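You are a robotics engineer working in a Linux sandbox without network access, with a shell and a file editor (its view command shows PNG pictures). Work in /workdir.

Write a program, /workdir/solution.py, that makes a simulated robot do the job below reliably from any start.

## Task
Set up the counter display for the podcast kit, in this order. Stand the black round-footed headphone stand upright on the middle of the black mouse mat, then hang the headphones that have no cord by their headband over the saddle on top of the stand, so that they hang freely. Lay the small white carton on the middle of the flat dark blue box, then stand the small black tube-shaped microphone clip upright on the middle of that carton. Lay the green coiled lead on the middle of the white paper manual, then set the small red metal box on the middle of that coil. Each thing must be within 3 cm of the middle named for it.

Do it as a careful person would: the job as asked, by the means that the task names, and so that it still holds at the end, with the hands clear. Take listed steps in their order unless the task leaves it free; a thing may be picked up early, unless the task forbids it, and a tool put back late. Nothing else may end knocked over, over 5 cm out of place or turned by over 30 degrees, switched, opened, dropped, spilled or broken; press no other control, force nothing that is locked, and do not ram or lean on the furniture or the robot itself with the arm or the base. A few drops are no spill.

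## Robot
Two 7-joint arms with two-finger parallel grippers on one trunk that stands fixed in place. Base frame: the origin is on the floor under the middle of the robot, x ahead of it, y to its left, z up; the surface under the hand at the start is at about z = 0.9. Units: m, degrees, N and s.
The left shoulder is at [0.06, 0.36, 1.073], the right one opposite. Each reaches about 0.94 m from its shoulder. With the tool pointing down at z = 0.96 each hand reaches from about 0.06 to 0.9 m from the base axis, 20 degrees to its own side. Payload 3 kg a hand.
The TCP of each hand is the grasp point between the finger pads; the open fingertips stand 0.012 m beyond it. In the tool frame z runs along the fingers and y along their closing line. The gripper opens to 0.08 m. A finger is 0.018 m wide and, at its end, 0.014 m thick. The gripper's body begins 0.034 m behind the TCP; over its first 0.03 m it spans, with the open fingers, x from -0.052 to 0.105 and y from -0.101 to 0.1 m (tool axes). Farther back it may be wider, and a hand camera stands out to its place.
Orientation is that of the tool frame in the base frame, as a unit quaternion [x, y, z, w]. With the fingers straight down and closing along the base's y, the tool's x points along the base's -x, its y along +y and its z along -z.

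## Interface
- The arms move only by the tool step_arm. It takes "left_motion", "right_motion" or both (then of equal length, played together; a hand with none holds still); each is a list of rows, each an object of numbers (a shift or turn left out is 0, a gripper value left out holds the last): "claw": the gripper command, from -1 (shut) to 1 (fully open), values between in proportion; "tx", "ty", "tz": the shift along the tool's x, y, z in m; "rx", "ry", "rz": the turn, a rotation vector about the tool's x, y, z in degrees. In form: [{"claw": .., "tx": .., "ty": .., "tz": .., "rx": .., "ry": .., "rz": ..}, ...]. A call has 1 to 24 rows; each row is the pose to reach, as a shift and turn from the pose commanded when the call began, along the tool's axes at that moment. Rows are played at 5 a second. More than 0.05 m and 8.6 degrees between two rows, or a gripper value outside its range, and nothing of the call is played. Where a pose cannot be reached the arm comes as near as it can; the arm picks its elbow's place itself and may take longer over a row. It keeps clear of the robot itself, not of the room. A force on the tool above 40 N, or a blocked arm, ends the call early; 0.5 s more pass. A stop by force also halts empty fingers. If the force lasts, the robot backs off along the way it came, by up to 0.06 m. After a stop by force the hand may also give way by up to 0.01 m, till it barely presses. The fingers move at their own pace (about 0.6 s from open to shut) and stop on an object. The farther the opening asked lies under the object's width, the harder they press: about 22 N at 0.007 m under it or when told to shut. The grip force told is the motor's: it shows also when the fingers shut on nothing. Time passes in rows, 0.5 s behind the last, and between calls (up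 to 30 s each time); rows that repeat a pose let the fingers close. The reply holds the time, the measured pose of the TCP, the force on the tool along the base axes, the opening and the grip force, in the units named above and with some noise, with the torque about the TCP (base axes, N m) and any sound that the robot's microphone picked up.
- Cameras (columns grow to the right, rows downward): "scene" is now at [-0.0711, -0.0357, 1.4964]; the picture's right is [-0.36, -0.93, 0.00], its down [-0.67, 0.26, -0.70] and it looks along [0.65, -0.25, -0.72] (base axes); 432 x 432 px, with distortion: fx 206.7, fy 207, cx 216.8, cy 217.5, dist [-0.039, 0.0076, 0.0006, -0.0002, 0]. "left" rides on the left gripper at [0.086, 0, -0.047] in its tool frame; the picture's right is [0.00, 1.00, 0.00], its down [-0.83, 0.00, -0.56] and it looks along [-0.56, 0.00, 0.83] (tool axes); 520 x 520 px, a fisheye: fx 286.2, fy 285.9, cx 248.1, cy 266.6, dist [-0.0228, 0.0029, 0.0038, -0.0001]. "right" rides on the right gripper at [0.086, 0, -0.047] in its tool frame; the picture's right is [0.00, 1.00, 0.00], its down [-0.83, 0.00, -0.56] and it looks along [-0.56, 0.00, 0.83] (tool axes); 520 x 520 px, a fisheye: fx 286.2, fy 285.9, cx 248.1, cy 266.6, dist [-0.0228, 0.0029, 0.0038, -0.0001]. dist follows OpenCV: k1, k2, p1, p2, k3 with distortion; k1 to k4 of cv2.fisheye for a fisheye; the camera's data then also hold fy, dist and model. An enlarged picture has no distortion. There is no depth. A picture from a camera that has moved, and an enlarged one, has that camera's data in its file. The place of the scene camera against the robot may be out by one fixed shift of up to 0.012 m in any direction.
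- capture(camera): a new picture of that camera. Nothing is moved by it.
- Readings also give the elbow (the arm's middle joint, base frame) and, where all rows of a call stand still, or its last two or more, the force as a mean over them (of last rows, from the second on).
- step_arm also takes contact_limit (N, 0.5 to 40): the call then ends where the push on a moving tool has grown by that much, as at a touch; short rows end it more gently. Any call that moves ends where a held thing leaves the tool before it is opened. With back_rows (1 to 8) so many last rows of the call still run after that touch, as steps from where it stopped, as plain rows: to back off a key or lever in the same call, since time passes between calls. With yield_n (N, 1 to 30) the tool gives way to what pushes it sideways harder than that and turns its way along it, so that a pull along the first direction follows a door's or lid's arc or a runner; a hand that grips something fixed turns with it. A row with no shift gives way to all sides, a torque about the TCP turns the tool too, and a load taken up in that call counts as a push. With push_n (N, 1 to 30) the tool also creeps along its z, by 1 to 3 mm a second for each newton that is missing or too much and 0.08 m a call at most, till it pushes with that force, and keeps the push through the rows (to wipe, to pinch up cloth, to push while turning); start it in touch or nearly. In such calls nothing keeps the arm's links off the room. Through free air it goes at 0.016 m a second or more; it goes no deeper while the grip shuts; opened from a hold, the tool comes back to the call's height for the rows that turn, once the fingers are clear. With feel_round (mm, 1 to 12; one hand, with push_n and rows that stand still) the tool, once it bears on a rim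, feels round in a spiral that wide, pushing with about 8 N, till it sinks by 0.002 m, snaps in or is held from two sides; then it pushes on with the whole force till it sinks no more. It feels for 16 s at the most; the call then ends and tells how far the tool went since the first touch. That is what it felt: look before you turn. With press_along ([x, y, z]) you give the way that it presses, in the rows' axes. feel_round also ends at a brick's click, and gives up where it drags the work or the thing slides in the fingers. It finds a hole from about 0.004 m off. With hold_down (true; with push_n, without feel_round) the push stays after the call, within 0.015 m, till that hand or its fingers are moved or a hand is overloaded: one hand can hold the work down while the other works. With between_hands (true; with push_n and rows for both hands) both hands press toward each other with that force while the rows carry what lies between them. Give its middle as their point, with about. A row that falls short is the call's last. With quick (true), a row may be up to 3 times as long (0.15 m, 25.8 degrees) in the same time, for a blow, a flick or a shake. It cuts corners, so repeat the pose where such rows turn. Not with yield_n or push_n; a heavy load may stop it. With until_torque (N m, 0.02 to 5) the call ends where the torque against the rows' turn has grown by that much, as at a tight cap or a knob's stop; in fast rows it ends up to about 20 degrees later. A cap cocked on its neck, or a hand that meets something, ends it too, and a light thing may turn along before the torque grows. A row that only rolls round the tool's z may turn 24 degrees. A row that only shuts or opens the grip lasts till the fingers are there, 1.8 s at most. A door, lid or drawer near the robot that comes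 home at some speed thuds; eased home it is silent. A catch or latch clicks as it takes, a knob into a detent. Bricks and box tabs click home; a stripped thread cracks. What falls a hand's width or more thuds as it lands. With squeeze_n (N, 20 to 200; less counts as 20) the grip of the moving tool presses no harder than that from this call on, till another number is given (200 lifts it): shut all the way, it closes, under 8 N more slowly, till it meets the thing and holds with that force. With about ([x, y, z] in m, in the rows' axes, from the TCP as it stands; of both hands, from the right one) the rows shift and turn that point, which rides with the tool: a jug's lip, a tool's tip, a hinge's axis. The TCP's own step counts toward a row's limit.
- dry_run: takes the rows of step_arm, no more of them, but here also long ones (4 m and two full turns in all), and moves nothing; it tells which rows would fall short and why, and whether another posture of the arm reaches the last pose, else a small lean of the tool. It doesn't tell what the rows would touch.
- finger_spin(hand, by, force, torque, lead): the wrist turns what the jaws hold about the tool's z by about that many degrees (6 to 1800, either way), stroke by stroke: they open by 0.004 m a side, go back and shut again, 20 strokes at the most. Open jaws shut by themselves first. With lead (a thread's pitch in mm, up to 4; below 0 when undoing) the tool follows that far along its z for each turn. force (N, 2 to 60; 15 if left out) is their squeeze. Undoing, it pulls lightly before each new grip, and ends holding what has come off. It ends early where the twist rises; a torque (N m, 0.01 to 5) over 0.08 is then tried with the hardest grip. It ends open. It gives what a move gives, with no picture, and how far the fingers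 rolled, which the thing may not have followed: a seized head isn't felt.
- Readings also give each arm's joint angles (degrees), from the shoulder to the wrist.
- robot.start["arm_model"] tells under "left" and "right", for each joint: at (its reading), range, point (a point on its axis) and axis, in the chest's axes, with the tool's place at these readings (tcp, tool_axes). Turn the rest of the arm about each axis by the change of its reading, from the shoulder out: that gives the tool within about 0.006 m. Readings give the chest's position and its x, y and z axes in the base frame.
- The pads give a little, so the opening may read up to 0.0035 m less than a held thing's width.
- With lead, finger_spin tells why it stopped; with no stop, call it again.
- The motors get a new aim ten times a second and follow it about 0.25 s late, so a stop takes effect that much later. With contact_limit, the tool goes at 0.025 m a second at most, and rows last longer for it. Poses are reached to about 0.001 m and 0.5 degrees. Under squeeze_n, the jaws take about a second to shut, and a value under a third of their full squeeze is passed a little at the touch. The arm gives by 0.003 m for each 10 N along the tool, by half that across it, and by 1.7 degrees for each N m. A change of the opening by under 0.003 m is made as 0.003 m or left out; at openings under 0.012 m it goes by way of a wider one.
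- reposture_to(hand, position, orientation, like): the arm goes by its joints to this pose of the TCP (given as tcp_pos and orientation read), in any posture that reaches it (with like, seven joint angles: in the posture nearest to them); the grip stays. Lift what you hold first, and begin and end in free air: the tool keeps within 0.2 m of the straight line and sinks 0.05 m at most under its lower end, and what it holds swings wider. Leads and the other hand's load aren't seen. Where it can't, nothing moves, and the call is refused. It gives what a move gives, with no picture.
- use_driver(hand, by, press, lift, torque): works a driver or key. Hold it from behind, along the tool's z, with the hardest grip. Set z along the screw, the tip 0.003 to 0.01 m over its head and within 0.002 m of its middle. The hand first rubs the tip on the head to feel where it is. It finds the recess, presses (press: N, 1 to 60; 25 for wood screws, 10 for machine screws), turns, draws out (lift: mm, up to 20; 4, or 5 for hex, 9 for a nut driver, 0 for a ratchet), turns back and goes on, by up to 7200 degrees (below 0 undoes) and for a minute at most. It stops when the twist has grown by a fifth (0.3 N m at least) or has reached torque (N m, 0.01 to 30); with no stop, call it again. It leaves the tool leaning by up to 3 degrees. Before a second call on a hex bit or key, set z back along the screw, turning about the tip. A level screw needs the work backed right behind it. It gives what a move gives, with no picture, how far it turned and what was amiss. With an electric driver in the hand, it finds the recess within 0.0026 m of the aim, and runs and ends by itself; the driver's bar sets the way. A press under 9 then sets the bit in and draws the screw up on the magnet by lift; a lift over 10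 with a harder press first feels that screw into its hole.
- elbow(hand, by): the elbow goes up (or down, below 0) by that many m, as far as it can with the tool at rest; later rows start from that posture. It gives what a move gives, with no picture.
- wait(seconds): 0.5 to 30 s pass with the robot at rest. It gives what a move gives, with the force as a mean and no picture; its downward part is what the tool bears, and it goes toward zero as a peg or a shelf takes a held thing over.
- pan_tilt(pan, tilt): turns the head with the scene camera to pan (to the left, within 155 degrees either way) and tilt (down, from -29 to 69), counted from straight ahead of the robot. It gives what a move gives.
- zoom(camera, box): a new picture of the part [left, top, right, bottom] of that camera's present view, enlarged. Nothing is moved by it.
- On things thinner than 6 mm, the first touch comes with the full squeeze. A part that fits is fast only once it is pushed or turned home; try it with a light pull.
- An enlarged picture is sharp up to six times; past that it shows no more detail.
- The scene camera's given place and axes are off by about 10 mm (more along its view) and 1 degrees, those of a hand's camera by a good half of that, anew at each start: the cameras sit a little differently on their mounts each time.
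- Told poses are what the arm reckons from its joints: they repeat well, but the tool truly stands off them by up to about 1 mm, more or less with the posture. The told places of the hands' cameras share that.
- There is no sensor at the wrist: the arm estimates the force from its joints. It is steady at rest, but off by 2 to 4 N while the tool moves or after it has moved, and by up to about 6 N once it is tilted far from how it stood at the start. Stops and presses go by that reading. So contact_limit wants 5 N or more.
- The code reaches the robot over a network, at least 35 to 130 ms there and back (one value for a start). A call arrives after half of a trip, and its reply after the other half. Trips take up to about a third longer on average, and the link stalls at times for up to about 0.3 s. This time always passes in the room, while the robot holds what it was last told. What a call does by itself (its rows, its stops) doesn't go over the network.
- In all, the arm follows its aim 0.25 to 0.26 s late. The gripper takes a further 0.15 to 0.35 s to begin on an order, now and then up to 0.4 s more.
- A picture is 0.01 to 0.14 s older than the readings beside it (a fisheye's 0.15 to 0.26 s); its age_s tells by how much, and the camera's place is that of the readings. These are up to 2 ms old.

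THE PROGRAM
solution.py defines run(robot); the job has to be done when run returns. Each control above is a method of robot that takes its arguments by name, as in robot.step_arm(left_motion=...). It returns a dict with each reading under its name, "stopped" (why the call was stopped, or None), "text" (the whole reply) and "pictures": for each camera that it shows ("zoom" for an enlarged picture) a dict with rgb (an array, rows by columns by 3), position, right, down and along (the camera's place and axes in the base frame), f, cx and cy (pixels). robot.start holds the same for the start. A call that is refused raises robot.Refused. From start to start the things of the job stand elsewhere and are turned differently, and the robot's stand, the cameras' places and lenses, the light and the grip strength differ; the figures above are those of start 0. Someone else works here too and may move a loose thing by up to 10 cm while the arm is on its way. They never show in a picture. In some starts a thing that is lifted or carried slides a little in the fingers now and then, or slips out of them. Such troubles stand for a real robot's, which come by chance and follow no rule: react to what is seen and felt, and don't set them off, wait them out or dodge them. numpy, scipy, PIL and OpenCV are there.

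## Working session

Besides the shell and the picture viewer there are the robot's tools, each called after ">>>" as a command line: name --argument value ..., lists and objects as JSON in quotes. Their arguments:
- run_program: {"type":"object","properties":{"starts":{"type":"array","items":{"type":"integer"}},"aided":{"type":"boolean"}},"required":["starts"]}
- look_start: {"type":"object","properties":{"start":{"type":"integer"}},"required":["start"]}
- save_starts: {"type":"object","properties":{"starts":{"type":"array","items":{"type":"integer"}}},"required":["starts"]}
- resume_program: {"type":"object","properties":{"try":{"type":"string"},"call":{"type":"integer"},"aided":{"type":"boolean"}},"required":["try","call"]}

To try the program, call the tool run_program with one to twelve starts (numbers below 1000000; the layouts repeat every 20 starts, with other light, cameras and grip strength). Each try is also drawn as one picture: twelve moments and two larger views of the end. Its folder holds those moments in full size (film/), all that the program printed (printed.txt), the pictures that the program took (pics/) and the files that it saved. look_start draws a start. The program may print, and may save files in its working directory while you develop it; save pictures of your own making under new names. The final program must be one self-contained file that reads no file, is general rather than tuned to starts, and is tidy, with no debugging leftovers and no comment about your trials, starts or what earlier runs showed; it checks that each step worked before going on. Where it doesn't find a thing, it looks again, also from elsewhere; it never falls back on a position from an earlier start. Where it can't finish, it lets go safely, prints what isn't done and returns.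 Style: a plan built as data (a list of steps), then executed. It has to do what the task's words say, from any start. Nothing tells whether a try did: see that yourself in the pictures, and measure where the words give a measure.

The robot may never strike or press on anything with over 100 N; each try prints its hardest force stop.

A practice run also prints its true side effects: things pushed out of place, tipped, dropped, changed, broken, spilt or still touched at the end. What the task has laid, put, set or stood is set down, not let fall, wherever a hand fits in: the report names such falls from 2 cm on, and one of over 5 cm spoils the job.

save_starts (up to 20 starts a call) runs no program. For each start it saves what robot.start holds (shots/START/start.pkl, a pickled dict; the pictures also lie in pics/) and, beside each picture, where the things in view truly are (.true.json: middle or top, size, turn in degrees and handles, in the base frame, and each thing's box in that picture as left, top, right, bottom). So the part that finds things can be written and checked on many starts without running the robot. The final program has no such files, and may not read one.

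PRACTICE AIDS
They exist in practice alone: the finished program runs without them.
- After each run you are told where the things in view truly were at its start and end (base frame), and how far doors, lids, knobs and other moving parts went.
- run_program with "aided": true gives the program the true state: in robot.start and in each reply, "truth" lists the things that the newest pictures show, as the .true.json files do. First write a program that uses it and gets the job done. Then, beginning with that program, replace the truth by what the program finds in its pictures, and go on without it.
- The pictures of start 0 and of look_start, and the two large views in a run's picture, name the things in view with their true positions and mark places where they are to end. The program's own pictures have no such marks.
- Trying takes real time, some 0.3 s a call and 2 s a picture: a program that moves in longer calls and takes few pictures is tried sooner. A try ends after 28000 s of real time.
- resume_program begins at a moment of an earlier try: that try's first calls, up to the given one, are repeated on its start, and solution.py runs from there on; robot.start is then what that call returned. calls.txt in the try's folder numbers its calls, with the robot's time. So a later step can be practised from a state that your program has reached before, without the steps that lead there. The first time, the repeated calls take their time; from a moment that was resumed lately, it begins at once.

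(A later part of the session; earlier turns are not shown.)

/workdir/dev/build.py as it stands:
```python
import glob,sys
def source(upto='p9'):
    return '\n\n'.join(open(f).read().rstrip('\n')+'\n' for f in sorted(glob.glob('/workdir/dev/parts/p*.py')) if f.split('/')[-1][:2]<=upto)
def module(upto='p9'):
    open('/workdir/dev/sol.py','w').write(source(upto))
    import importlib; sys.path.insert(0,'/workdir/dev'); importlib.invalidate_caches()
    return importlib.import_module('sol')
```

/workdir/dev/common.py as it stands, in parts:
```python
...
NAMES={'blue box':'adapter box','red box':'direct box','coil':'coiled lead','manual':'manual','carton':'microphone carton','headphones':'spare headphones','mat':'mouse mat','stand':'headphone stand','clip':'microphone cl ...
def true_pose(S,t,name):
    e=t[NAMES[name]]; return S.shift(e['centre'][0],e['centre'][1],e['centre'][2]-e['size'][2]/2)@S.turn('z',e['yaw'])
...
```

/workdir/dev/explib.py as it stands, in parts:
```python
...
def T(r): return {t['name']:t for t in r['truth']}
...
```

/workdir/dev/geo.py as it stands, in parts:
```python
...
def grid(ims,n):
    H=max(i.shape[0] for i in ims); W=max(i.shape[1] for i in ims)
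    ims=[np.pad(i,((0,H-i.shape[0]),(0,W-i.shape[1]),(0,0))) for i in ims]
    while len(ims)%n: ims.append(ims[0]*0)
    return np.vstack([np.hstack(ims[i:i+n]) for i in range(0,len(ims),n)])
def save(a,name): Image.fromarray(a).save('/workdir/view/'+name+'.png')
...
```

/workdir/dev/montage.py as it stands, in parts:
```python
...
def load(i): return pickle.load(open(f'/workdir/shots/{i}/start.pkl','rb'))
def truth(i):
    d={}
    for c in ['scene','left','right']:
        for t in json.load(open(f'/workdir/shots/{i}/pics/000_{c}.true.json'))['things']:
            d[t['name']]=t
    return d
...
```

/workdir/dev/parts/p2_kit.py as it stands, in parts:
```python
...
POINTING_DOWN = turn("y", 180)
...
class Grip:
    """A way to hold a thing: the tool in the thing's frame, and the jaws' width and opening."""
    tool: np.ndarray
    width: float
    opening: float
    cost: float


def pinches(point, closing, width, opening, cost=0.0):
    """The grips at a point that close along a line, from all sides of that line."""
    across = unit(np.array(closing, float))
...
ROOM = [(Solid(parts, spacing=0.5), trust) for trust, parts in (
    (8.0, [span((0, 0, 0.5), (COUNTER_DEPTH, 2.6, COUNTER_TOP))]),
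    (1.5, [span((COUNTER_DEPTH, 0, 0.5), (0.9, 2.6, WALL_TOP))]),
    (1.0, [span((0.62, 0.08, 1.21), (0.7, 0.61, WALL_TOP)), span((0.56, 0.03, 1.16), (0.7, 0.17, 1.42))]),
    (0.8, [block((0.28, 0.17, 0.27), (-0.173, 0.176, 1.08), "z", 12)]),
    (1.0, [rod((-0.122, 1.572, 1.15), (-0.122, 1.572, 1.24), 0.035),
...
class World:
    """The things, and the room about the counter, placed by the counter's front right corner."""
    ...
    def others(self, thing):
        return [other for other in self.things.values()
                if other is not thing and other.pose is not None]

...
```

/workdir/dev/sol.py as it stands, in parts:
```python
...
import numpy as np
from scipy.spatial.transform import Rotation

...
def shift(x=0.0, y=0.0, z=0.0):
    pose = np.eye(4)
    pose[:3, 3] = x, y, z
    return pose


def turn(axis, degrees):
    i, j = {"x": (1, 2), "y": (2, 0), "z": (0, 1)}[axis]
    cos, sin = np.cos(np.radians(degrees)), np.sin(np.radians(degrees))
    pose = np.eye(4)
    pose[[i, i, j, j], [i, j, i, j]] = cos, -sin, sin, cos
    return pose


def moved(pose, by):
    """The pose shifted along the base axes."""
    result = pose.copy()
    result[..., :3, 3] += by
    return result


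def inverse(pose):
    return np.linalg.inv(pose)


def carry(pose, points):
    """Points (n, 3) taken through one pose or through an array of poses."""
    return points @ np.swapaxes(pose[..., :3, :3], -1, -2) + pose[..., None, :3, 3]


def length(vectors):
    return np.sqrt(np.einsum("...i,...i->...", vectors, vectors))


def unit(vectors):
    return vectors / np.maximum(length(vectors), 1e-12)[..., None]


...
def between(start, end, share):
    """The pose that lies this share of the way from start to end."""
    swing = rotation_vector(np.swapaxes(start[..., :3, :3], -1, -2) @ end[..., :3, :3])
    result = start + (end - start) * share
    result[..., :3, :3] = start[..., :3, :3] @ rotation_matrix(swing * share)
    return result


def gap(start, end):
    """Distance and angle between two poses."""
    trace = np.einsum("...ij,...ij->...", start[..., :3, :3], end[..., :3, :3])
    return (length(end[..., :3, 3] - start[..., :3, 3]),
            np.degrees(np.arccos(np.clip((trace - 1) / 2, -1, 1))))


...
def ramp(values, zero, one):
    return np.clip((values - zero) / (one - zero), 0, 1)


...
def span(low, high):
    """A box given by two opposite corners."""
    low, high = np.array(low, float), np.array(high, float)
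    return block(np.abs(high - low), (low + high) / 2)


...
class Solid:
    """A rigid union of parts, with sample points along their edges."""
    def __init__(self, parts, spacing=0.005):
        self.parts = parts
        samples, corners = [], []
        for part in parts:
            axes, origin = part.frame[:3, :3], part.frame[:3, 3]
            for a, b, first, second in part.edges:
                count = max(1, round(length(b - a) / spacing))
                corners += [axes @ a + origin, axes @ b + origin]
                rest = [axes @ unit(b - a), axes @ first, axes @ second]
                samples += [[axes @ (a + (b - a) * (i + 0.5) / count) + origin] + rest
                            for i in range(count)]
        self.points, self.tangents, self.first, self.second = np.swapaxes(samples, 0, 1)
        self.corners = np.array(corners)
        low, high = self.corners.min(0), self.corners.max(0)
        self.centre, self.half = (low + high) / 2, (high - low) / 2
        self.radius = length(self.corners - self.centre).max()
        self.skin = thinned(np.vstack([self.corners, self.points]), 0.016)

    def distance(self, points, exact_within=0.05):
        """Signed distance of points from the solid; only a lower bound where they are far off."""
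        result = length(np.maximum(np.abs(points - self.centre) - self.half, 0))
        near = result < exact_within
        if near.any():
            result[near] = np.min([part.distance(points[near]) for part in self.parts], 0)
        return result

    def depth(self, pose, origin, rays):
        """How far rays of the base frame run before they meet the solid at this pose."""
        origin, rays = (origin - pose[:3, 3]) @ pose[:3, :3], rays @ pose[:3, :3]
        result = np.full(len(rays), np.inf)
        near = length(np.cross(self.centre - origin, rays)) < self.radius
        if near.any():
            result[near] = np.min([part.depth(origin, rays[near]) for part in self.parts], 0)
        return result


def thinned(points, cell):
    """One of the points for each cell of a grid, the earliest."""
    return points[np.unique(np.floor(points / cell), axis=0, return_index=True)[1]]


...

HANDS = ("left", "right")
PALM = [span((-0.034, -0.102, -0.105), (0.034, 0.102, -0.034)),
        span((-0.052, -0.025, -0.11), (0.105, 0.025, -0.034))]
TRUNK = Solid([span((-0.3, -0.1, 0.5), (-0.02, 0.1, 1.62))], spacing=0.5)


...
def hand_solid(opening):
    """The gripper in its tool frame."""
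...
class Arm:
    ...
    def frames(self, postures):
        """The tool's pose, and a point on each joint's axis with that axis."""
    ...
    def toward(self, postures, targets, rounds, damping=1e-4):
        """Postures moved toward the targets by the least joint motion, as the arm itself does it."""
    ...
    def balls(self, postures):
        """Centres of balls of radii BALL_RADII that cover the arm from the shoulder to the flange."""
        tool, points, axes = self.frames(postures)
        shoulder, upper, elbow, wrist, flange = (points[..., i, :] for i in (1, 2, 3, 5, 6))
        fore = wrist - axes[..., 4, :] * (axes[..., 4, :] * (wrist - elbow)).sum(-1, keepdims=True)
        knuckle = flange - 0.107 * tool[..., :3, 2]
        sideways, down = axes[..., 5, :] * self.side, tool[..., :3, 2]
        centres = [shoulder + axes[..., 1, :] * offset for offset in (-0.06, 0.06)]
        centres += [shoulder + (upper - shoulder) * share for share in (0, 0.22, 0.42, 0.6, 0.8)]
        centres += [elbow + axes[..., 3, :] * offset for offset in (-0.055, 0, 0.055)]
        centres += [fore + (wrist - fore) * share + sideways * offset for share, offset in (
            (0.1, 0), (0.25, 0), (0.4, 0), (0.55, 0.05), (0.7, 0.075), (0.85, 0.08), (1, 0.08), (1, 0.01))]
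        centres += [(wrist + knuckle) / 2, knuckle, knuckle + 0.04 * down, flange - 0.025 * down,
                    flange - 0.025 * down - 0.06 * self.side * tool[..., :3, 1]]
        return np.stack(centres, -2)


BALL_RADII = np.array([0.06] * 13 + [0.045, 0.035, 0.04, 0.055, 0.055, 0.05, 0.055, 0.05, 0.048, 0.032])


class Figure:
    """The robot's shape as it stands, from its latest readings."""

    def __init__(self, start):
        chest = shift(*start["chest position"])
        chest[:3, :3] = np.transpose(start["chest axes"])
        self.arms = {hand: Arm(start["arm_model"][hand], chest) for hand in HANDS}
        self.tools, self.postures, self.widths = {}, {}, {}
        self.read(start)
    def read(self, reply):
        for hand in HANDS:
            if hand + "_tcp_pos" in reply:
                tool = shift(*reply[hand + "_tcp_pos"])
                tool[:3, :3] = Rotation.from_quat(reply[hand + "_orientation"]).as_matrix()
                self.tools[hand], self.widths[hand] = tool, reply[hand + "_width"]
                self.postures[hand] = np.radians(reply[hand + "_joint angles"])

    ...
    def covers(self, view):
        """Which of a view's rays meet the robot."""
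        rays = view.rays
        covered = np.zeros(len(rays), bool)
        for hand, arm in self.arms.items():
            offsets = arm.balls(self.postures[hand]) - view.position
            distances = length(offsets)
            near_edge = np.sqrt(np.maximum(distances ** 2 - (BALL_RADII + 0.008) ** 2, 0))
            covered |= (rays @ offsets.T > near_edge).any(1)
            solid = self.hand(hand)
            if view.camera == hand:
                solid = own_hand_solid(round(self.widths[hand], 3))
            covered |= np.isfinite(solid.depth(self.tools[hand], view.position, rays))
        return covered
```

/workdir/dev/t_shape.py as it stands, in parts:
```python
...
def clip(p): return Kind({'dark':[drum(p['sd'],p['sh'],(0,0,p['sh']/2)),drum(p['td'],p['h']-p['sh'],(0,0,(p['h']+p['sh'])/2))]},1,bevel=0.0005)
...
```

```bash
cd /workdir; python - <<'E'
p='dev/parts/p4_arm.py'
s=open(p).read()
s=s.replace('''HANDS = ("left", "right")
''','''HANDS = ("left", "right")
OTHER = {"left": "right", "right": "left"}
''')
s=s.replace('''TRUNK = Solid([span((-0.3, -0.1, 0.5), (-0.02, 0.1, 1.62))], spacing=0.5)
''','''TRUNK = Solid([span((-0.3, -0.1, 0.5), (-0.04, 0.1, 1.62))], spacing=0.5)
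ARM_RADII = np.array([0.06] * 13 + [0.045, 0.035, 0.04, 0.055, 0.055, 0.05, 0.055, 0.05, 0.048, 0.032])
HAND_BALLS = np.array([(0, y, -0.07, 0.052) for y in (-0.07, -0.025, 0.025, 0.07)]
                      + [(0.075, 0, -0.06, 0.04), (0, -0.045, -0.012, 0.03), (0, 0.045, -0.012, 0.03)])
ALL_RADII = np.r_[ARM_RADII, HAND_BALLS[:, 3]]
''')
a=s.index('BALL_RADII = np.array'); b=s.index('class Figure')
s=s[:a]+s[b:]
s=s.replace('''"""Centres of balls of radii BALL_RADII that cover the arm from the shoulder to the flange."""''','''"""Centres of balls that cover the arm (ARM_RADII) and then the open hand (ALL_RADII)."""''')
s=s.replace('''        return np.stack(centres, -2)
''','''        return np.concatenate([np.stack(centres, -2), carry(tool, HAND_BALLS[:, :3])], -2)

    def postures_for(self, targets, swivels=(0, -30, 30, -60, 60)):
        """For each target pose, one posture for each swivel of the elbow; not all of them reach it."""
        targets = np.repeat(targets[:, None], len(swivels), 1)
        way = targets[..., :3, 3] - 0.2 * targets[..., :3, 2] - self.points[0]
        reach = np.hypot(way[..., 0], way[..., 1])
        seeds = np.zeros(targets.shape[:2] + (7,))
        seeds[..., 0] = self.side * np.arctan2(way[..., 1], way[..., 0]) + np.radians(swivels)
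        seeds[..., 2] = -0.8 * np.radians(swivels)
        seeds[..., 1] = np.radians(np.interp(reach, [0.25, 0.75], [-25, 45]))
        seeds[..., 3] = np.radians(np.interp(reach, [0.25, 0.75], [145, 55]))
        seeds[..., 5] = np.pi - seeds[..., 1] - seeds[..., 3]
        tool, _, axes = self.frames(seeds)
        roll = np.arctan2((np.cross(tool[..., :3, 1], targets[..., :3, 1]) * axes[..., 6, :]).sum(-1),
                          (tool[..., :3, 1] * targets[..., :3, 1]).sum(-1))
        middle = self.limits[6].mean()
        seeds[..., 6] = (roll - middle + np.pi) % (2 * np.pi) - np.pi + middle
        return self.toward(self.toward(seeds, targets, 4, 0.01), targets, 6)

    def strain(self, postures, targets):
        """A cost for awkward postures; infinite where they miss their targets."""
        distance, angle = gap(self.pose(postures), targets)
        degrees, (low, high) = np.degrees(postures), np.degrees(self.limits).T
        slack = np.minimum(degrees - low, high - degrees).min(-1)
        cost = (2 * ramp(slack, 20, 0) ** 2 + 1.5 * ramp(degrees[..., 3], 48, 28) ** 2
                + 0.3 * (degrees[..., 2] / 60) ** 2 + 0.2 * (degrees[..., 4] / 60) ** 2)
        missed = (distance > 0.002) | (angle > 1) | (slack < 4) | (degrees[..., 3] < 30)
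        return np.where(missed, np.inf, cost)
''')
s=s.replace('''            offsets = arm.balls(self.postures[hand]) - view.position''','''            offsets = arm.balls(self.postures[hand])[:len(ARM_RADII)] - view.position''').replace('(BALL_RADII + 0.008)','(ARM_RADII + 0.008)')
open(p,'w').write(s)
p='dev/parts/p1_geometry.py'
s=open(p).read()
s=s.replace('thinned(np.vstack([self.corners, self.points]), 0.016)','thinned(np.vstack([self.corners, self.points]), 0.012)')
s=s.replace('''        """Signed distance of points from the solid; only a lower bound where they are far off."""''','''        """Signed distance of points from the solid; only a lower bound where they are far off."""''')
open(p,'w').write(s)
E
cat > dev/parts/p5_planner.py <<'E'
# ------------------------------------------------------------------------------------------------
# Planning
# ------------------------------------------------------------------------------------------------

HOVER = 0.055  # from the grip back to where the hand takes its close look
ABOVE = 0.07  # from there up to where the arm arrives and leaves
CLEAR = 0.022  # the height from which a thing is lowered onto its place
FAR = 0.05  # gaps wider than this are all alike
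EASY = 3.0  # a transfer that costs more is weighed against one in two stages
PARKS = {
    "left": [shift(0.38, y, 1.42) @ turn("z", -40) @ POINTING_DOWN for y in (0.32, 0.25, 0.18)],
    "right": [shift(0.38, -0.5, 1.42) @ turn("z", 40) @ POINTING_DOWN],
}


@dataclass
class Goal:
    """Where a thing is to rest, and the level offset from which it has to come in."""
    pose: np.ndarray
    entry: np.ndarray = field(default_factory=lambda: np.zeros(3))
    cost: float = 0.0


@dataclass
class Hold:
    """A hand on a thing: the grip, the tool's pose and the arm's posture."""
    hand: str
    grip: Grip
    tool: np.ndarray
    posture: np.ndarray
    cost: float = 0.0


@dataclass
class Transfer:
    hold: Hold
    goal: Goal
    route: list
    cost: float


def crowding(gaps, comfortable=0.04):
    """A cost for narrow gaps; infinite for a touch."""
    return np.where(gaps < 0.003, np.inf, 4 * ramp(gaps, comfortable, 0) ** 2)


def backed(tool, distance):
    return tool @ shift(0, 0, -distance)


def raised(pose, height):
    return moved(pose, [0, 0, height])


def sampled(route, step=0.03, turn_step=15):
    """Poses along a route at short intervals, without its first one."""
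    poses = []
    for start, end in zip(route, route[1:]):
        distance, angle = gap(start, end)
        count = int(np.ceil(max(distance / step, angle / turn_step, 1e-6)))
        poses += [between(start, end, (i + 1) / count) for i in range(count)]
    return np.array(poses)


class Surroundings:
    """All that one arm has to keep clear of."""

    def __init__(self, world, other_arm, ignored=()):
        self.other_arm = other_arm
        self.obstacles = [(solid, world.corner, trust) for solid, trust in ROOM] + [(TRUNK, np.eye(4), 1)]
        self.obstacles += [(thing.kind.solid, thing.pose, 1 if thing.kind.height > 0.01 else 3)
                           for thing in world.others(None) if thing not in ignored]

    def ball_gaps(self, centres):
        """The gap from each ball of an arm to the nearest obstacle."""
        radii = np.broadcast_to(ALL_RADII[:centres.shape[-2]], centres.shape[:-1]).ravel()
        points, gaps = centres.reshape(-1, 3), np.full(radii.shape, FAR)
        for solid, pose, trust in self.obstacles:
            distances = solid.distance(carry(inverse(pose), points), 0.06 + FAR)
            gaps = np.minimum(gaps, (distances - radii) * trust)
        near = length(points - self.other_arm.mean(0)) < 0.55
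        between_arms = cdist(points[near], self.other_arm) - ALL_RADII
        gaps[near] = np.minimum(gaps[near], 0.6 * (between_arms.min(1) - radii[near]))
        return gaps.reshape(centres.shape[:-1])

    def arm_cost(self, arm, postures):
        """The crowding of an arm, without its hand, along sequences of postures."""
        gaps = self.ball_gaps(arm.balls(postures)[..., :len(ARM_RADII), :]).min(-2)
        costs = crowding(gaps, FAR)
        return 0.7 * costs.max(-1) + 0.15 * costs.sum(-1)

    def gaps(self, solid, poses):
        """The gap from a solid at each of these poses to the nearest obstacle."""
        flat = poses.reshape(-1, 4, 4)
        result, centres = np.full(len(flat), FAR), carry(flat, solid.centre[None])[:, 0]
        for obstacle, pose, trust in self.obstacles:
            back = inverse(pose)
            near = obstacle.distance(carry(back, centres), 0) < solid.radius + FAR / trust
            if near.any():
                gaps = solid.gaps_to(obstacle, back @ flat[near], FAR / trust)
                result[near] = np.minimum(result[near], gaps * trust)
        return result.reshape(poses.shape[:-2])


class Planner:
    """Chooses hands, grips, postures and routes, by the world as it is known."""

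    def __init__(self, world, figure):
        self.world, self.figure = world, figure
        self.random = np.random.default_rng(0)
        self.parks = dict(figure.postures)
        for hand in HANDS:
            self.parks[hand] = self.posture_at(hand, PARKS[hand])

    def surroundings(self, hand, *ignored):
        other = OTHER[hand]
        return Surroundings(self.world, self.figure.arms[other].balls(self.parks[other]), ignored)

    def posture_at(self, hand, targets):
        """The best posture at one of the targets, the earlier ones preferred; None if there is none."""
        arm, targets = self.figure.arms[hand], np.array(targets)
        postures = arm.postures_for(targets)
        gaps = self.surroundings(hand).ball_gaps(arm.balls(postures))
        costs = (arm.strain(postures, targets[:, None]) + crowding(gaps, FAR).sum(-1) * 0.4
                 + 0.2 * np.arange(len(targets))[:, None])
        return postures.reshape(-1, 7)[costs.argmin()] if np.isfinite(costs.min()) else None

    def transit(self, hand, end):
        """Postures by which the empty arm goes to the posture `end`; None if there is no way."""
        arm, start = self.figure.arms[hand], self.figure.postures[hand]
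        other = OTHER[hand]
        around = Surroundings(self.world, self.figure.arms[other].balls(self.figure.postures[other]))
        allowed = np.minimum(around.ball_gaps(arm.balls(np.array([start, end]))).min(0) - 0.004, 0.012)
        best, best_cost = None, np.inf
        for shares, count in (((), 1), ((0.5,), 40), ((0.1, 0.9), 60), ((0.25, 0.75), 150)):
            if best_cost < 1.5 + 0.5 * len(shares):
                break
            stops = [np.tile(start, (count, 1))]
            stops += [self.detours(arm, start + (end - start) * share, count) for share in shares]
            stops = np.stack(stops + [np.tile(end, (count, 1))], 1)
            legs = np.diff(stops, axis=1)
            along = np.linspace(0, 1, 24 // legs.shape[1] + 2)[:, None]
            postures = (stops[:, :-1, None] + legs[:, :, None] * along).reshape(count, -1, 7)
            gaps = around.ball_gaps(arm.balls(postures))
            ends = np.minimum(gaps[:, 0], gaps[:, -1])
            squeeze = ramp(gaps.min(1), FAR, 0) ** 2 - ramp(ends, FAR, 0) ** 2
            costs = (6 * squeeze.max(-1) + 0.5 * len(shares)
                     + 0.5 * (length(legs[..., :6]).sum(-1) - length((end - start)[:6])))
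            costs[(gaps < allowed).any((1, 2))] = np.inf
            if costs.min() < best_cost:
                best, best_cost = list(stops[costs.argmin(), 1:]), costs.min()
        return best

    def detours(self, arm, posture, count):
        """Postures near this one, with the hand higher, drawn in and the elbow swung at random."""
        tool = arm.pose(posture)
        inward = unit((arm.points[0] - tool[:3, 3]) * [1, 1, 0])
        offsets = (self.random.uniform(-0.03, 0.18, (count, 1)) * inward
                   + self.random.normal(0, 0.03, (count, 3)))
        offsets[:, 2] = self.random.uniform(0, max(1.42 - tool[2, 3], 0.1), count)
        seeds = posture + self.random.normal(0, 0.35, (count, 1)) * [1, 0, -1, 0, 0, 0, 0]
        postures = arm.toward(seeds, moved(np.tile(tool, (count, 1, 1)), offsets), 4, 0.01)
        return np.clip(postures, *(arm.limits + [0.1, -0.1]).T)

    def holds(self, thing, hands=HANDS):
        """The ways to take the thing where it lies, the best first."""
        grips = [grip for grip in thing.kind.grips if (thing.pose @ grip.tool)[2, 2] < -0.6
                 and fits(grip, thing.kind)]
        if not grips:
            return []
        tools = np.array([thing.pose @ grip.tool for grip in grips])
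        ways = np.stack([tools, backed(tools, HOVER), raised(backed(tools, HOVER), ABOVE)], 1)
        around = self.surroundings(hands[0], thing)
        costs = np.array([grip.cost + crowding(around.gaps(hand_solid(grip.opening), way).min(), 0.03)
                          for grip, way in zip(grips, ways)])
        costs += (np.degrees(np.arccos(np.clip(-tools[:, 2, 2], -1, 1))) / 40) ** 2
        free = np.flatnonzero(np.isfinite(costs))
        result = []
        for hand in hands if len(free) else ():
            arm = self.figure.arms[hand]
            postures = [arm.postures_for(tools[free])]
            for i in (1, 2):
                postures.append(arm.toward(postures[-1], ways[free, i, None], 4))
            postures = np.stack(postures, 2)
            totals = costs[free, None] + arm.strain(postures, ways[free, None]).max(-1)
            reached = np.isfinite(totals)
            totals[reached] += self.surroundings(hand, thing).arm_cost(arm, postures[reached])
            result += [Hold(hand, grips[free[i]], tools[free[i]], postures[i, j, 0], totals[i, j])
                       for i, j in np.argwhere(np.isfinite(totals))
                       if totals[i, j] < totals[i].min() + 1.5]
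        return sorted(result, key=lambda hold: hold.cost)

    def transfer(self, thing, base, goals, holds=None):
        """The best way to bring the thing to one of the goals on its base; None if there is none."""
        holds = self.holds(thing) if holds is None else holds
        around = self.surroundings("left", thing, base)
        room = crowding(around.gaps(thing.kind.solid, np.array([raised(goal.pose, 0.006) for goal in goals])),
                        0.025)
        goals = [Goal(goal.pose, goal.entry, goal.cost + cost) for goal, cost in zip(goals, room)
                 if np.isfinite(cost)]
        options = []
        for hand in HANDS if goals else ():
            options += self.pairings(thing, base, [hold for hold in holds if hold.hand == hand], goals)
        best = None
        for cost, hold, goal in sorted(options, key=lambda option: option[0])[:14]:
            if best and cost > best.cost - 0.3:
                break
            route, extra = self.route(thing, hold, goal)
            if route and (not best or cost + extra < best.cost):
                best = Transfer(hold, goal, route, cost + extra)
        return best

    def pairings(self, thing, base, holds, goals):
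        """Costs of those pairs of one hand's holds and goals that the arm can join."""
        if not holds:
            return []
        hand = holds[0].hand
        arm, around = self.figure.arms[hand], self.surroundings(hand, thing, base)
        starts = np.array([hold.tool for hold in holds])[:, None]
        places = np.array([goal.pose for goal in goals]) @ (inverse(thing.pose) @ starts)
        wrists = places[..., :3, 3] - 0.207 * places[..., :3, 2]
        stretch = length(wrists - arm.points[0])
        costs = (np.array([hold.cost for hold in holds])[:, None] + [goal.cost for goal in goals]
                 + 0.8 * gap(starts, places)[1] / 180)
        guesses = np.where((stretch < 0.81) & (places[..., 2, 2] < 0.1),
                           costs + 1.5 * ramp(stretch, 0.74, 0.81), np.inf)
        order = np.argsort(guesses, axis=None)[:min(np.isfinite(guesses).sum(), 500)]
        which, where = np.unravel_index(order, costs.shape)
        if not len(order):
            return []
        starts, places, costs = starts[which, 0], places[which, where], costs[which, where]
        postures = np.array([holds[i].posture for i in which])
        for share in np.linspace(0, 1, 9)[1:]:
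            postures = arm.toward(postures, between(starts, places, share), 1 if share < 1 else 3, 1e-3)
        ways = np.stack([places, backed(places, HOVER), raised(backed(places, HOVER), ABOVE)], 1)
        postures = arm.toward(np.repeat(postures[:, None], 3, 1), ways, 3)
        costs = costs + arm.strain(postures, ways).max(-1)
        reached = np.flatnonzero(np.isfinite(costs))
        costs[reached] += around.arm_cost(arm, postures[reached])
        result = []
        for k in np.argsort(costs)[:min(np.isfinite(costs).sum(), 120)]:
            if len(result) > 14 and costs[k] > sorted(option[0] for option in result)[14]:
                break
            hold = holds[which[k]]
            cost = costs[k] + crowding(around.gaps(hand_solid(hold.grip.opening), ways[k]).min(), 0.03)
            if np.isfinite(cost):
                result.append((cost, hold, goals[where[k]]))
        return result

    def route(self, thing, hold, goal):
        """The lowest clear route of the tool from the hold to above the goal, and its cost."""
        arm, around = self.figure.arms[hold.hand], self.surroundings(hold.hand, thing)
        in_hand = inverse(hold.tool) @ thing.pose
        over = raised(goal.pose, CLEAR) @ inverse(in_hand)
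        entry = moved(over, goal.entry)
        way = (entry - hold.tool)[:3, 3] * [1, 1, 0]
        sideways = unit(np.cross(way, [0, 0, 1]))
        options = sorted(((4 * height + 4 * abs(side) + 0.2 * (share > 0.5), height, side, share)
                          for height in (0.03, 0.05, 0.075, 0.1, 0.13, 0.17, 0.21, 0.27)
                          for side in (0, -0.07, 0.07, -0.14, 0.14, -0.21, 0.21)
                          for share in ((0.5, 0.25) if side == 0 else (0.5,))))
        best, best_cost = None, np.inf
        for cost, height, side, share in options:
            if cost > best_cost - 0.1:
                break
            lifted = raised(hold.tool, height)
            end = raised(entry, max(lifted[2, 3] - entry[2, 3], 0))
            middle = moved(between(lifted, end, share), side * sideways)
            middle[2, 3] = lifted[2, 3] if share == 0.5 else end[2, 3]
            tools = sampled([lifted, lifted, middle, end, entry])
            cost += crowding(around.gaps(thing.kind.solid, tools @ in_hand).min(), 0.03)
            if cost < best_cost:
                cost += 0.5 * crowding(around.gaps(hand_solid(hold.grip.width), tools).min())
            if cost < best_cost:
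                postures = [hold.posture]
                for tool in tools:
                    postures.append(arm.toward(postures[-1], tool, 2))
                postures = np.array(postures[1:])
                cost += 0.5 * (arm.strain(postures, tools).max() + around.arm_cost(arm, postures))
            if cost < best_cost:
                best, best_cost = [lifted, middle, end, entry], cost
        return best, best_cost


def fits(grip, kind):
    """Whether the open hand comes down to this grip without touching the thing."""
    if grip.fits is None:
        tools = np.array([backed(grip.tool, distance) for distance in (0, 0.012, 0.025)])
        grip.fits = hand_solid(grip.opening).gaps_to(kind.solid, tools, 0.01).min() > 0.0025
    return grip.fits
E
python - <<'E'
p='/workdir/dev/parts/p1_geometry.py'
s=open(p).read()
s=s.replace('''    def depth(self, pose, origin, rays):
        """How far rays of the base frame''','''    def gaps_to(self, other, poses, exact_within):
        """The gaps to another solid when this one stands at each of the poses in its frame."""
        sides = ((other, carry(poses, self.skin)), (self, carry(inverse(poses), other.skin)))
        return np.min([solid.distance(points.reshape(-1, 3), exact_within).reshape(len(poses), -1).min(1)
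                       for solid, points in sides], 0)

    def depth(self, pose, origin, rays):
        """How far rays of the base frame''')
s=s.replace('from scipy.spatial.transform','from scipy.spatial.distance import cdist\nfrom scipy.spatial.transform')
open(p,'w').write(s)
p='/workdir/dev/parts/p2_kit.py'
s=open(p).read()
s=s.replace('''    cost: float


def pinches''','''    cost: float
    fits: bool = None


def pinches''')
open(p,'w').write(s)
E
cat > dev/t_plan.py <<'E'
from common import *
S=build.module('p5')
from sol import *
CORNER={0:(.272,-1.072),1:(.272,-.972),2:(.222,-1.022),3:(.322,-.972),4:(.172,-.972),5:(.222,-1.022),6:(.272,-.972),7:(.222,-1.022),8:(.322,-.972),9:(.222,-1.022),10:(.322,-1.072),11:(.272,-.972),12:(.272,-.972),13:(.222,-.972),14:(.272,-1.072),15:(.272,-.972),16:(.272,-.972),17:(.322,-1.022),18:(.272,-.972),19:(.272,-1.172)}
MIX=[1.37,1.56,1.42,1.48,1.49,1.35,1.39,1.35,1.36,1.47,1.57,1.42,1.47,1.53,1.55,1.53,1.37,1.56,1.4,1.4]
def world_of(i):
    W=World(*CORNER[i%20]); t=truth(i)
    for n in NAMES: W.things[n].pose=true_pose(S,t,n)
    W.things['mixer'].pose=shift(W.front+.355,W.right+MIX[i%20],.9)
    return W
STEPS=[('stand','mat',.003,range(0,360,30),0),('headphones','stand',.022,(0,180),-.08),('carton','blue box',.05,range(0,360,30),0),('clip','carton',.06,range(0,360,30),0),('coil','manual',.008,range(0,360,30),0),('red box','coil',.028,(0,180),0)]
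if __name__=='__main__':
  for i in [int(a) for a in sys.argv[1:]] or range(20):
    W=world_of(i); F=Figure(load(i)); P=Planner(W,F); line=''
    for n,b,h,turns,e in STEPS:
        th,ba=W.things[n],W.things[b]; t0=time.time()
        goals=[Goal(ba.pose@shift(0,0,h)@turn('z',a),ba.pose[:3,1]*e) for a in turns]
        H=P.holds(th); T=P.transfer(th,ba,goals,H)
        if T is None: line+=' | %s NONE(%d %s)'%(n[:4],len(H),''.join(sorted({h.hand[0] for h in H}))); th.pose=goals[0].pose
        else:
            line+=' | %s %s %.1f/%.1f l%d h%d'%(n[:4],T.hold.hand[0],T.hold.cost,T.cost,np.degrees(np.arccos(min(1,-T.hold.tool[2,2]))),100*(T.route[0][2,3]-T.hold.tool[2,3])+.5); th.pose=T.goal.pose
        line+=' %.1fs'%(time.time()-t0)
    print(i,line,flush=True)
E
cd dev; time python t_plan.py
```

```text
0  | stan r 0.0/0.2 l0 h3 0.4s | head r 0.0/2.7 l0 h5 10.6s | cart r 0.0/0.5 l0 h3 0.3s | clip r 0.1/0.6 l0 h3 2.2s | coil r 0.0/0.2 l0 h5 0.5s | red  r 0.0/1.0 l0 h3 1.7s
1  | stan l 0.0/0.2 l0 h3 0.2s | head r 0.0/0.5 l0 h3 0.1s | cart l 0.0/0.4 l0 h3 0.2s | clip l 0.2/0.7 l14 h3 0.6s | coil r 0.1/0.3 l14 h3 0.1s | red  r 0.4/1.5 l0 h3 1.5s
2  | stan l 0.0/0.2 l0 h3 0.2s | head r 0.0/0.4 l0 h3 0.1s | cart r 0.0/0.5 l0 h3 0.3s | clip r 0.0/0.9 l0 h5 4.8s | coil r 0.2/0.3 l14 h3 0.3s | red  NONE(0 ) 0.0s
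3  | stan l 0.0/0.2 l0 h3 0.2s | head NONE(92 lr) 7.4s | cart NONE(5 l) 0.0s | clip r 0.1/0.6 l14 h3 0.7s | coil r 0.1/0.4 l14 h3 0.1s | red  NONE(0 ) 0.0s
4  | stan l 0.0/0.3 l0 h3 0.1s | head r 0.0/0.9 l0 h7 0.3s | cart r 0.0/0.5 l0 h3 0.2s | clip l 0.0/0.5 l0 h3 0.6s | coil r 0.1/0.9 l14 h3 0.1s | red  r 0.7/1.6 l29 h3 1.5s
5  | stan l 0.0/0.2 l0 h3 0.3s | head NONE(56 lr) 4.7s | cart r 1.1/1.9 l14 h7 0.8s | clip r 0.2/0.6 l14 h3 0.7s | coil r 0.1/0.6 l14 h5 0.3s | red  r 0.0/0.8 l0 h3 1.4s
6  | stan l 0.0/0.2 l0 h3 0.2s | head r 0.1/0.7 l0 h3 0.1s | cart r 0.0/0.6 l0 h7 0.8s | clip r 0.1/0.6 l14 h3 0.8s | coil r 0.2/0.4 l14 h3 0.2s | red  r 1.6/2.5 l14 h3 0.7s
7  | stan r 0.0/0.1 l0 h3 0.3s | head r 0.0/0.8 l0 h5 0.2s | cart r 0.0/0.7 l0 h3 0.6s | clip r 0.1/1.5 l0 h13 6.8s | coil r 0.0/0.2 l0 h3 0.2s | red  r 1.5/2.8 l29 h10 2.3s
8  | stan l 0.0/0.2 l0 h3 0.2s | head r 0.0/0.4 l0 h3 0.1s | cart r 0.1/0.8 l14 h5 0.9s | clip r 1.6/3.3 l45 h3 8.5s | coil r 0.0/0.1 l0 h3 0.1s | red  r 0.7/1.8 l14 h3 0.8s
9  | stan l 0.0/0.2 l0 h3 0.2s | head r 0.0/0.3 l0 h3 0.1s | cart r 0.2/0.7 l0 h3 0.2s | clip r 0.1/0.5 l0 h3 0.7s | coil r 0.0/0.1 l0 h3 0.2s | red  r 0.2/1.6 l14 h7 0.7s
10  | stan l 0.0/0.2 l0 h3 0.1s | head r 0.0/2.3 l0 h7 7.4s | cart l 0.2/1.2 l14 h3 0.1s | clip l 0.7/1.3 l30 h3 2.3s | coil r 0.0/0.1 l0 h3 0.1s | red  r 0.0/1.0 l0 h3 1.6s
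11  | stan l 0.0/0.4 l0 h7 0.2s | head r 0.0/0.8 l0 h7 0.7s | cart NONE(19 l) 0.0s | clip r 0.1/1.8 l14 h17 7.8s | coil r 0.0/0.1 l0 h3 0.2s | red  r 0.8/2.0 l0 h3 1.7s
12  | stan l 0.0/0.2 l0 h3 0.2s | head r 0.0/1.9 l0 h7 5.0s | cart r 1.5/2.7 l14 h7 0.3s | clip l 1.8/2.7 l45 h3 1.5s | coil r 0.0/0.2 l0 h3 0.2s | red  r 0.0/1.1 l0 h3 1.6s
13  | stan l 0.0/0.2 l0 h3 0.2s | head r 0.0/0.9 l0 h5 2.7s | cart l 0.0/0.4 l0 h3 0.1s | clip l 0.3/0.9 l14 h3 1.1s | coil r 0.0/0.3 l0 h3 0.2s | red  r 0.2/1.7 l14 h3 2.2s
14  | stan l 0.0/0.2 l0 h3 0.3s | head r 0.0/0.3 l0 h3 0.1s | cart NONE(12 l) 0.0s | clip r 0.1/0.6 l14 h3 0.8s | coil r 0.0/0.1 l0 h3 0.2s | red  r 0.0/1.1 l0 h3 1.7s
15  | stan l 0.0/0.2 l0 h3 0.2s | head l 0.0/0.6 l0 h3 0.1s | cart NONE(18 l) 0.0s | clip l 0.6/2.1 l30 h13 7.7s | coil r 0.0/0.1 l0 h3 0.1s | red  r 0.1/1.4 l0 h3 1.4s
16  | stan l 0.0/0.2 l0 h3 0.2s | head r 0.1/1.8 l0 h7 5.3s | cart r 0.0/0.6 l0 h7 0.6s | clip r 0.7/1.4 l30 h3 0.4s | coil NONE(0 ) 0.0s | red  r 0.0/0.8 l0 h3 0.9s
17  | stan l 0.0/0.2 l0 h3 0.1s | head NONE(48 lr) 4.0s | cart NONE(0 ) 0.0s | clip r 0.6/1.2 l29 h3 0.6s | coil r 0.0/0.1 l0 h3 0.2s | red  r 0.0/0.9 l0 h3 1.2s
18  | stan r 0.0/0.1 l0 h3 0.3s | head r 0.1/0.6 l0 h3 0.1s | cart r 0.5/1.3 l14 h7 0.4s | clip r 0.0/0.4 l0 h3 1.1s | coil r 0.0/0.3 l0 h5 0.2s | red  r 0.0/1.0 l0 h3 1.2s
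19  | stan r 0.0/0.2 l0 h3 0.2s | head r 0.0/0.6 l0 h3 0.1s | cart r 0.0/0.7 l0 h7 0.8s | clip r 0.1/0.5 l0 h3 0.8s | coil r 0.0/0.2 l0 h3 0.2s | red  r 0.0/0.8 l0 h3 1.6s
real	2m21.442s
user	2m21.266s
sys	0m0.205s
```

```bash
cd /workdir/dev; cat > draw.py <<'E'
from common import *
def top(S,W,extra=(),balls=(),k=420,label=''):
    im=np.full((int(1.0*k),int(1.75*k),3),255,np.uint8)
    px=lambda P: np.int32(np.c_[(0.75-P[:,1])*k,(1.0-P[:,0])*k])
    def solid(s,T,c):
        for p in s.parts:
            P=S.carry(T@p.frame,np.array([e[i] for e in p.edges for i in (0,1)]))
            cv2.polylines(im,[cv2.convexHull(px(P))],True,c,1)
    for s,_ in S.ROOM: solid(s,W.corner,(150,150,150))
    col={'blue':(0,0,255),'red':(255,0,0),'green':(0,160,0),'white':(200,160,0),'dark':(0,0,0),'slate':(90,90,130)}
    for t in W.others(None): solid(t.kind.solid,t.pose,col[t.kind.colour])
    for s,T in extra: solid(s,T,(255,0,255))
    for B in balls:
        for c,r in zip(px(B),S.ALL_RADII): cv2.circle(im,tuple(c),int(r*k),(0,200,200),1)
    for y in (.36,-.36): cv2.circle(im,tuple(px(np.array([[.06,y,0]]))[0]),5,(0,0,0),-1)
    cv2.putText(im,label,(5,20),0,0.6,(0,0,0),1)
    return im
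if __name__=='__main__':
    from t_plan import *
    save(grid([top(S,world_of(i),label=str(i)) for i in map(int,sys.argv[1:])],2),'a')
E
python draw.py 2 3 5 16 17 14
```

```text
(no output)
```

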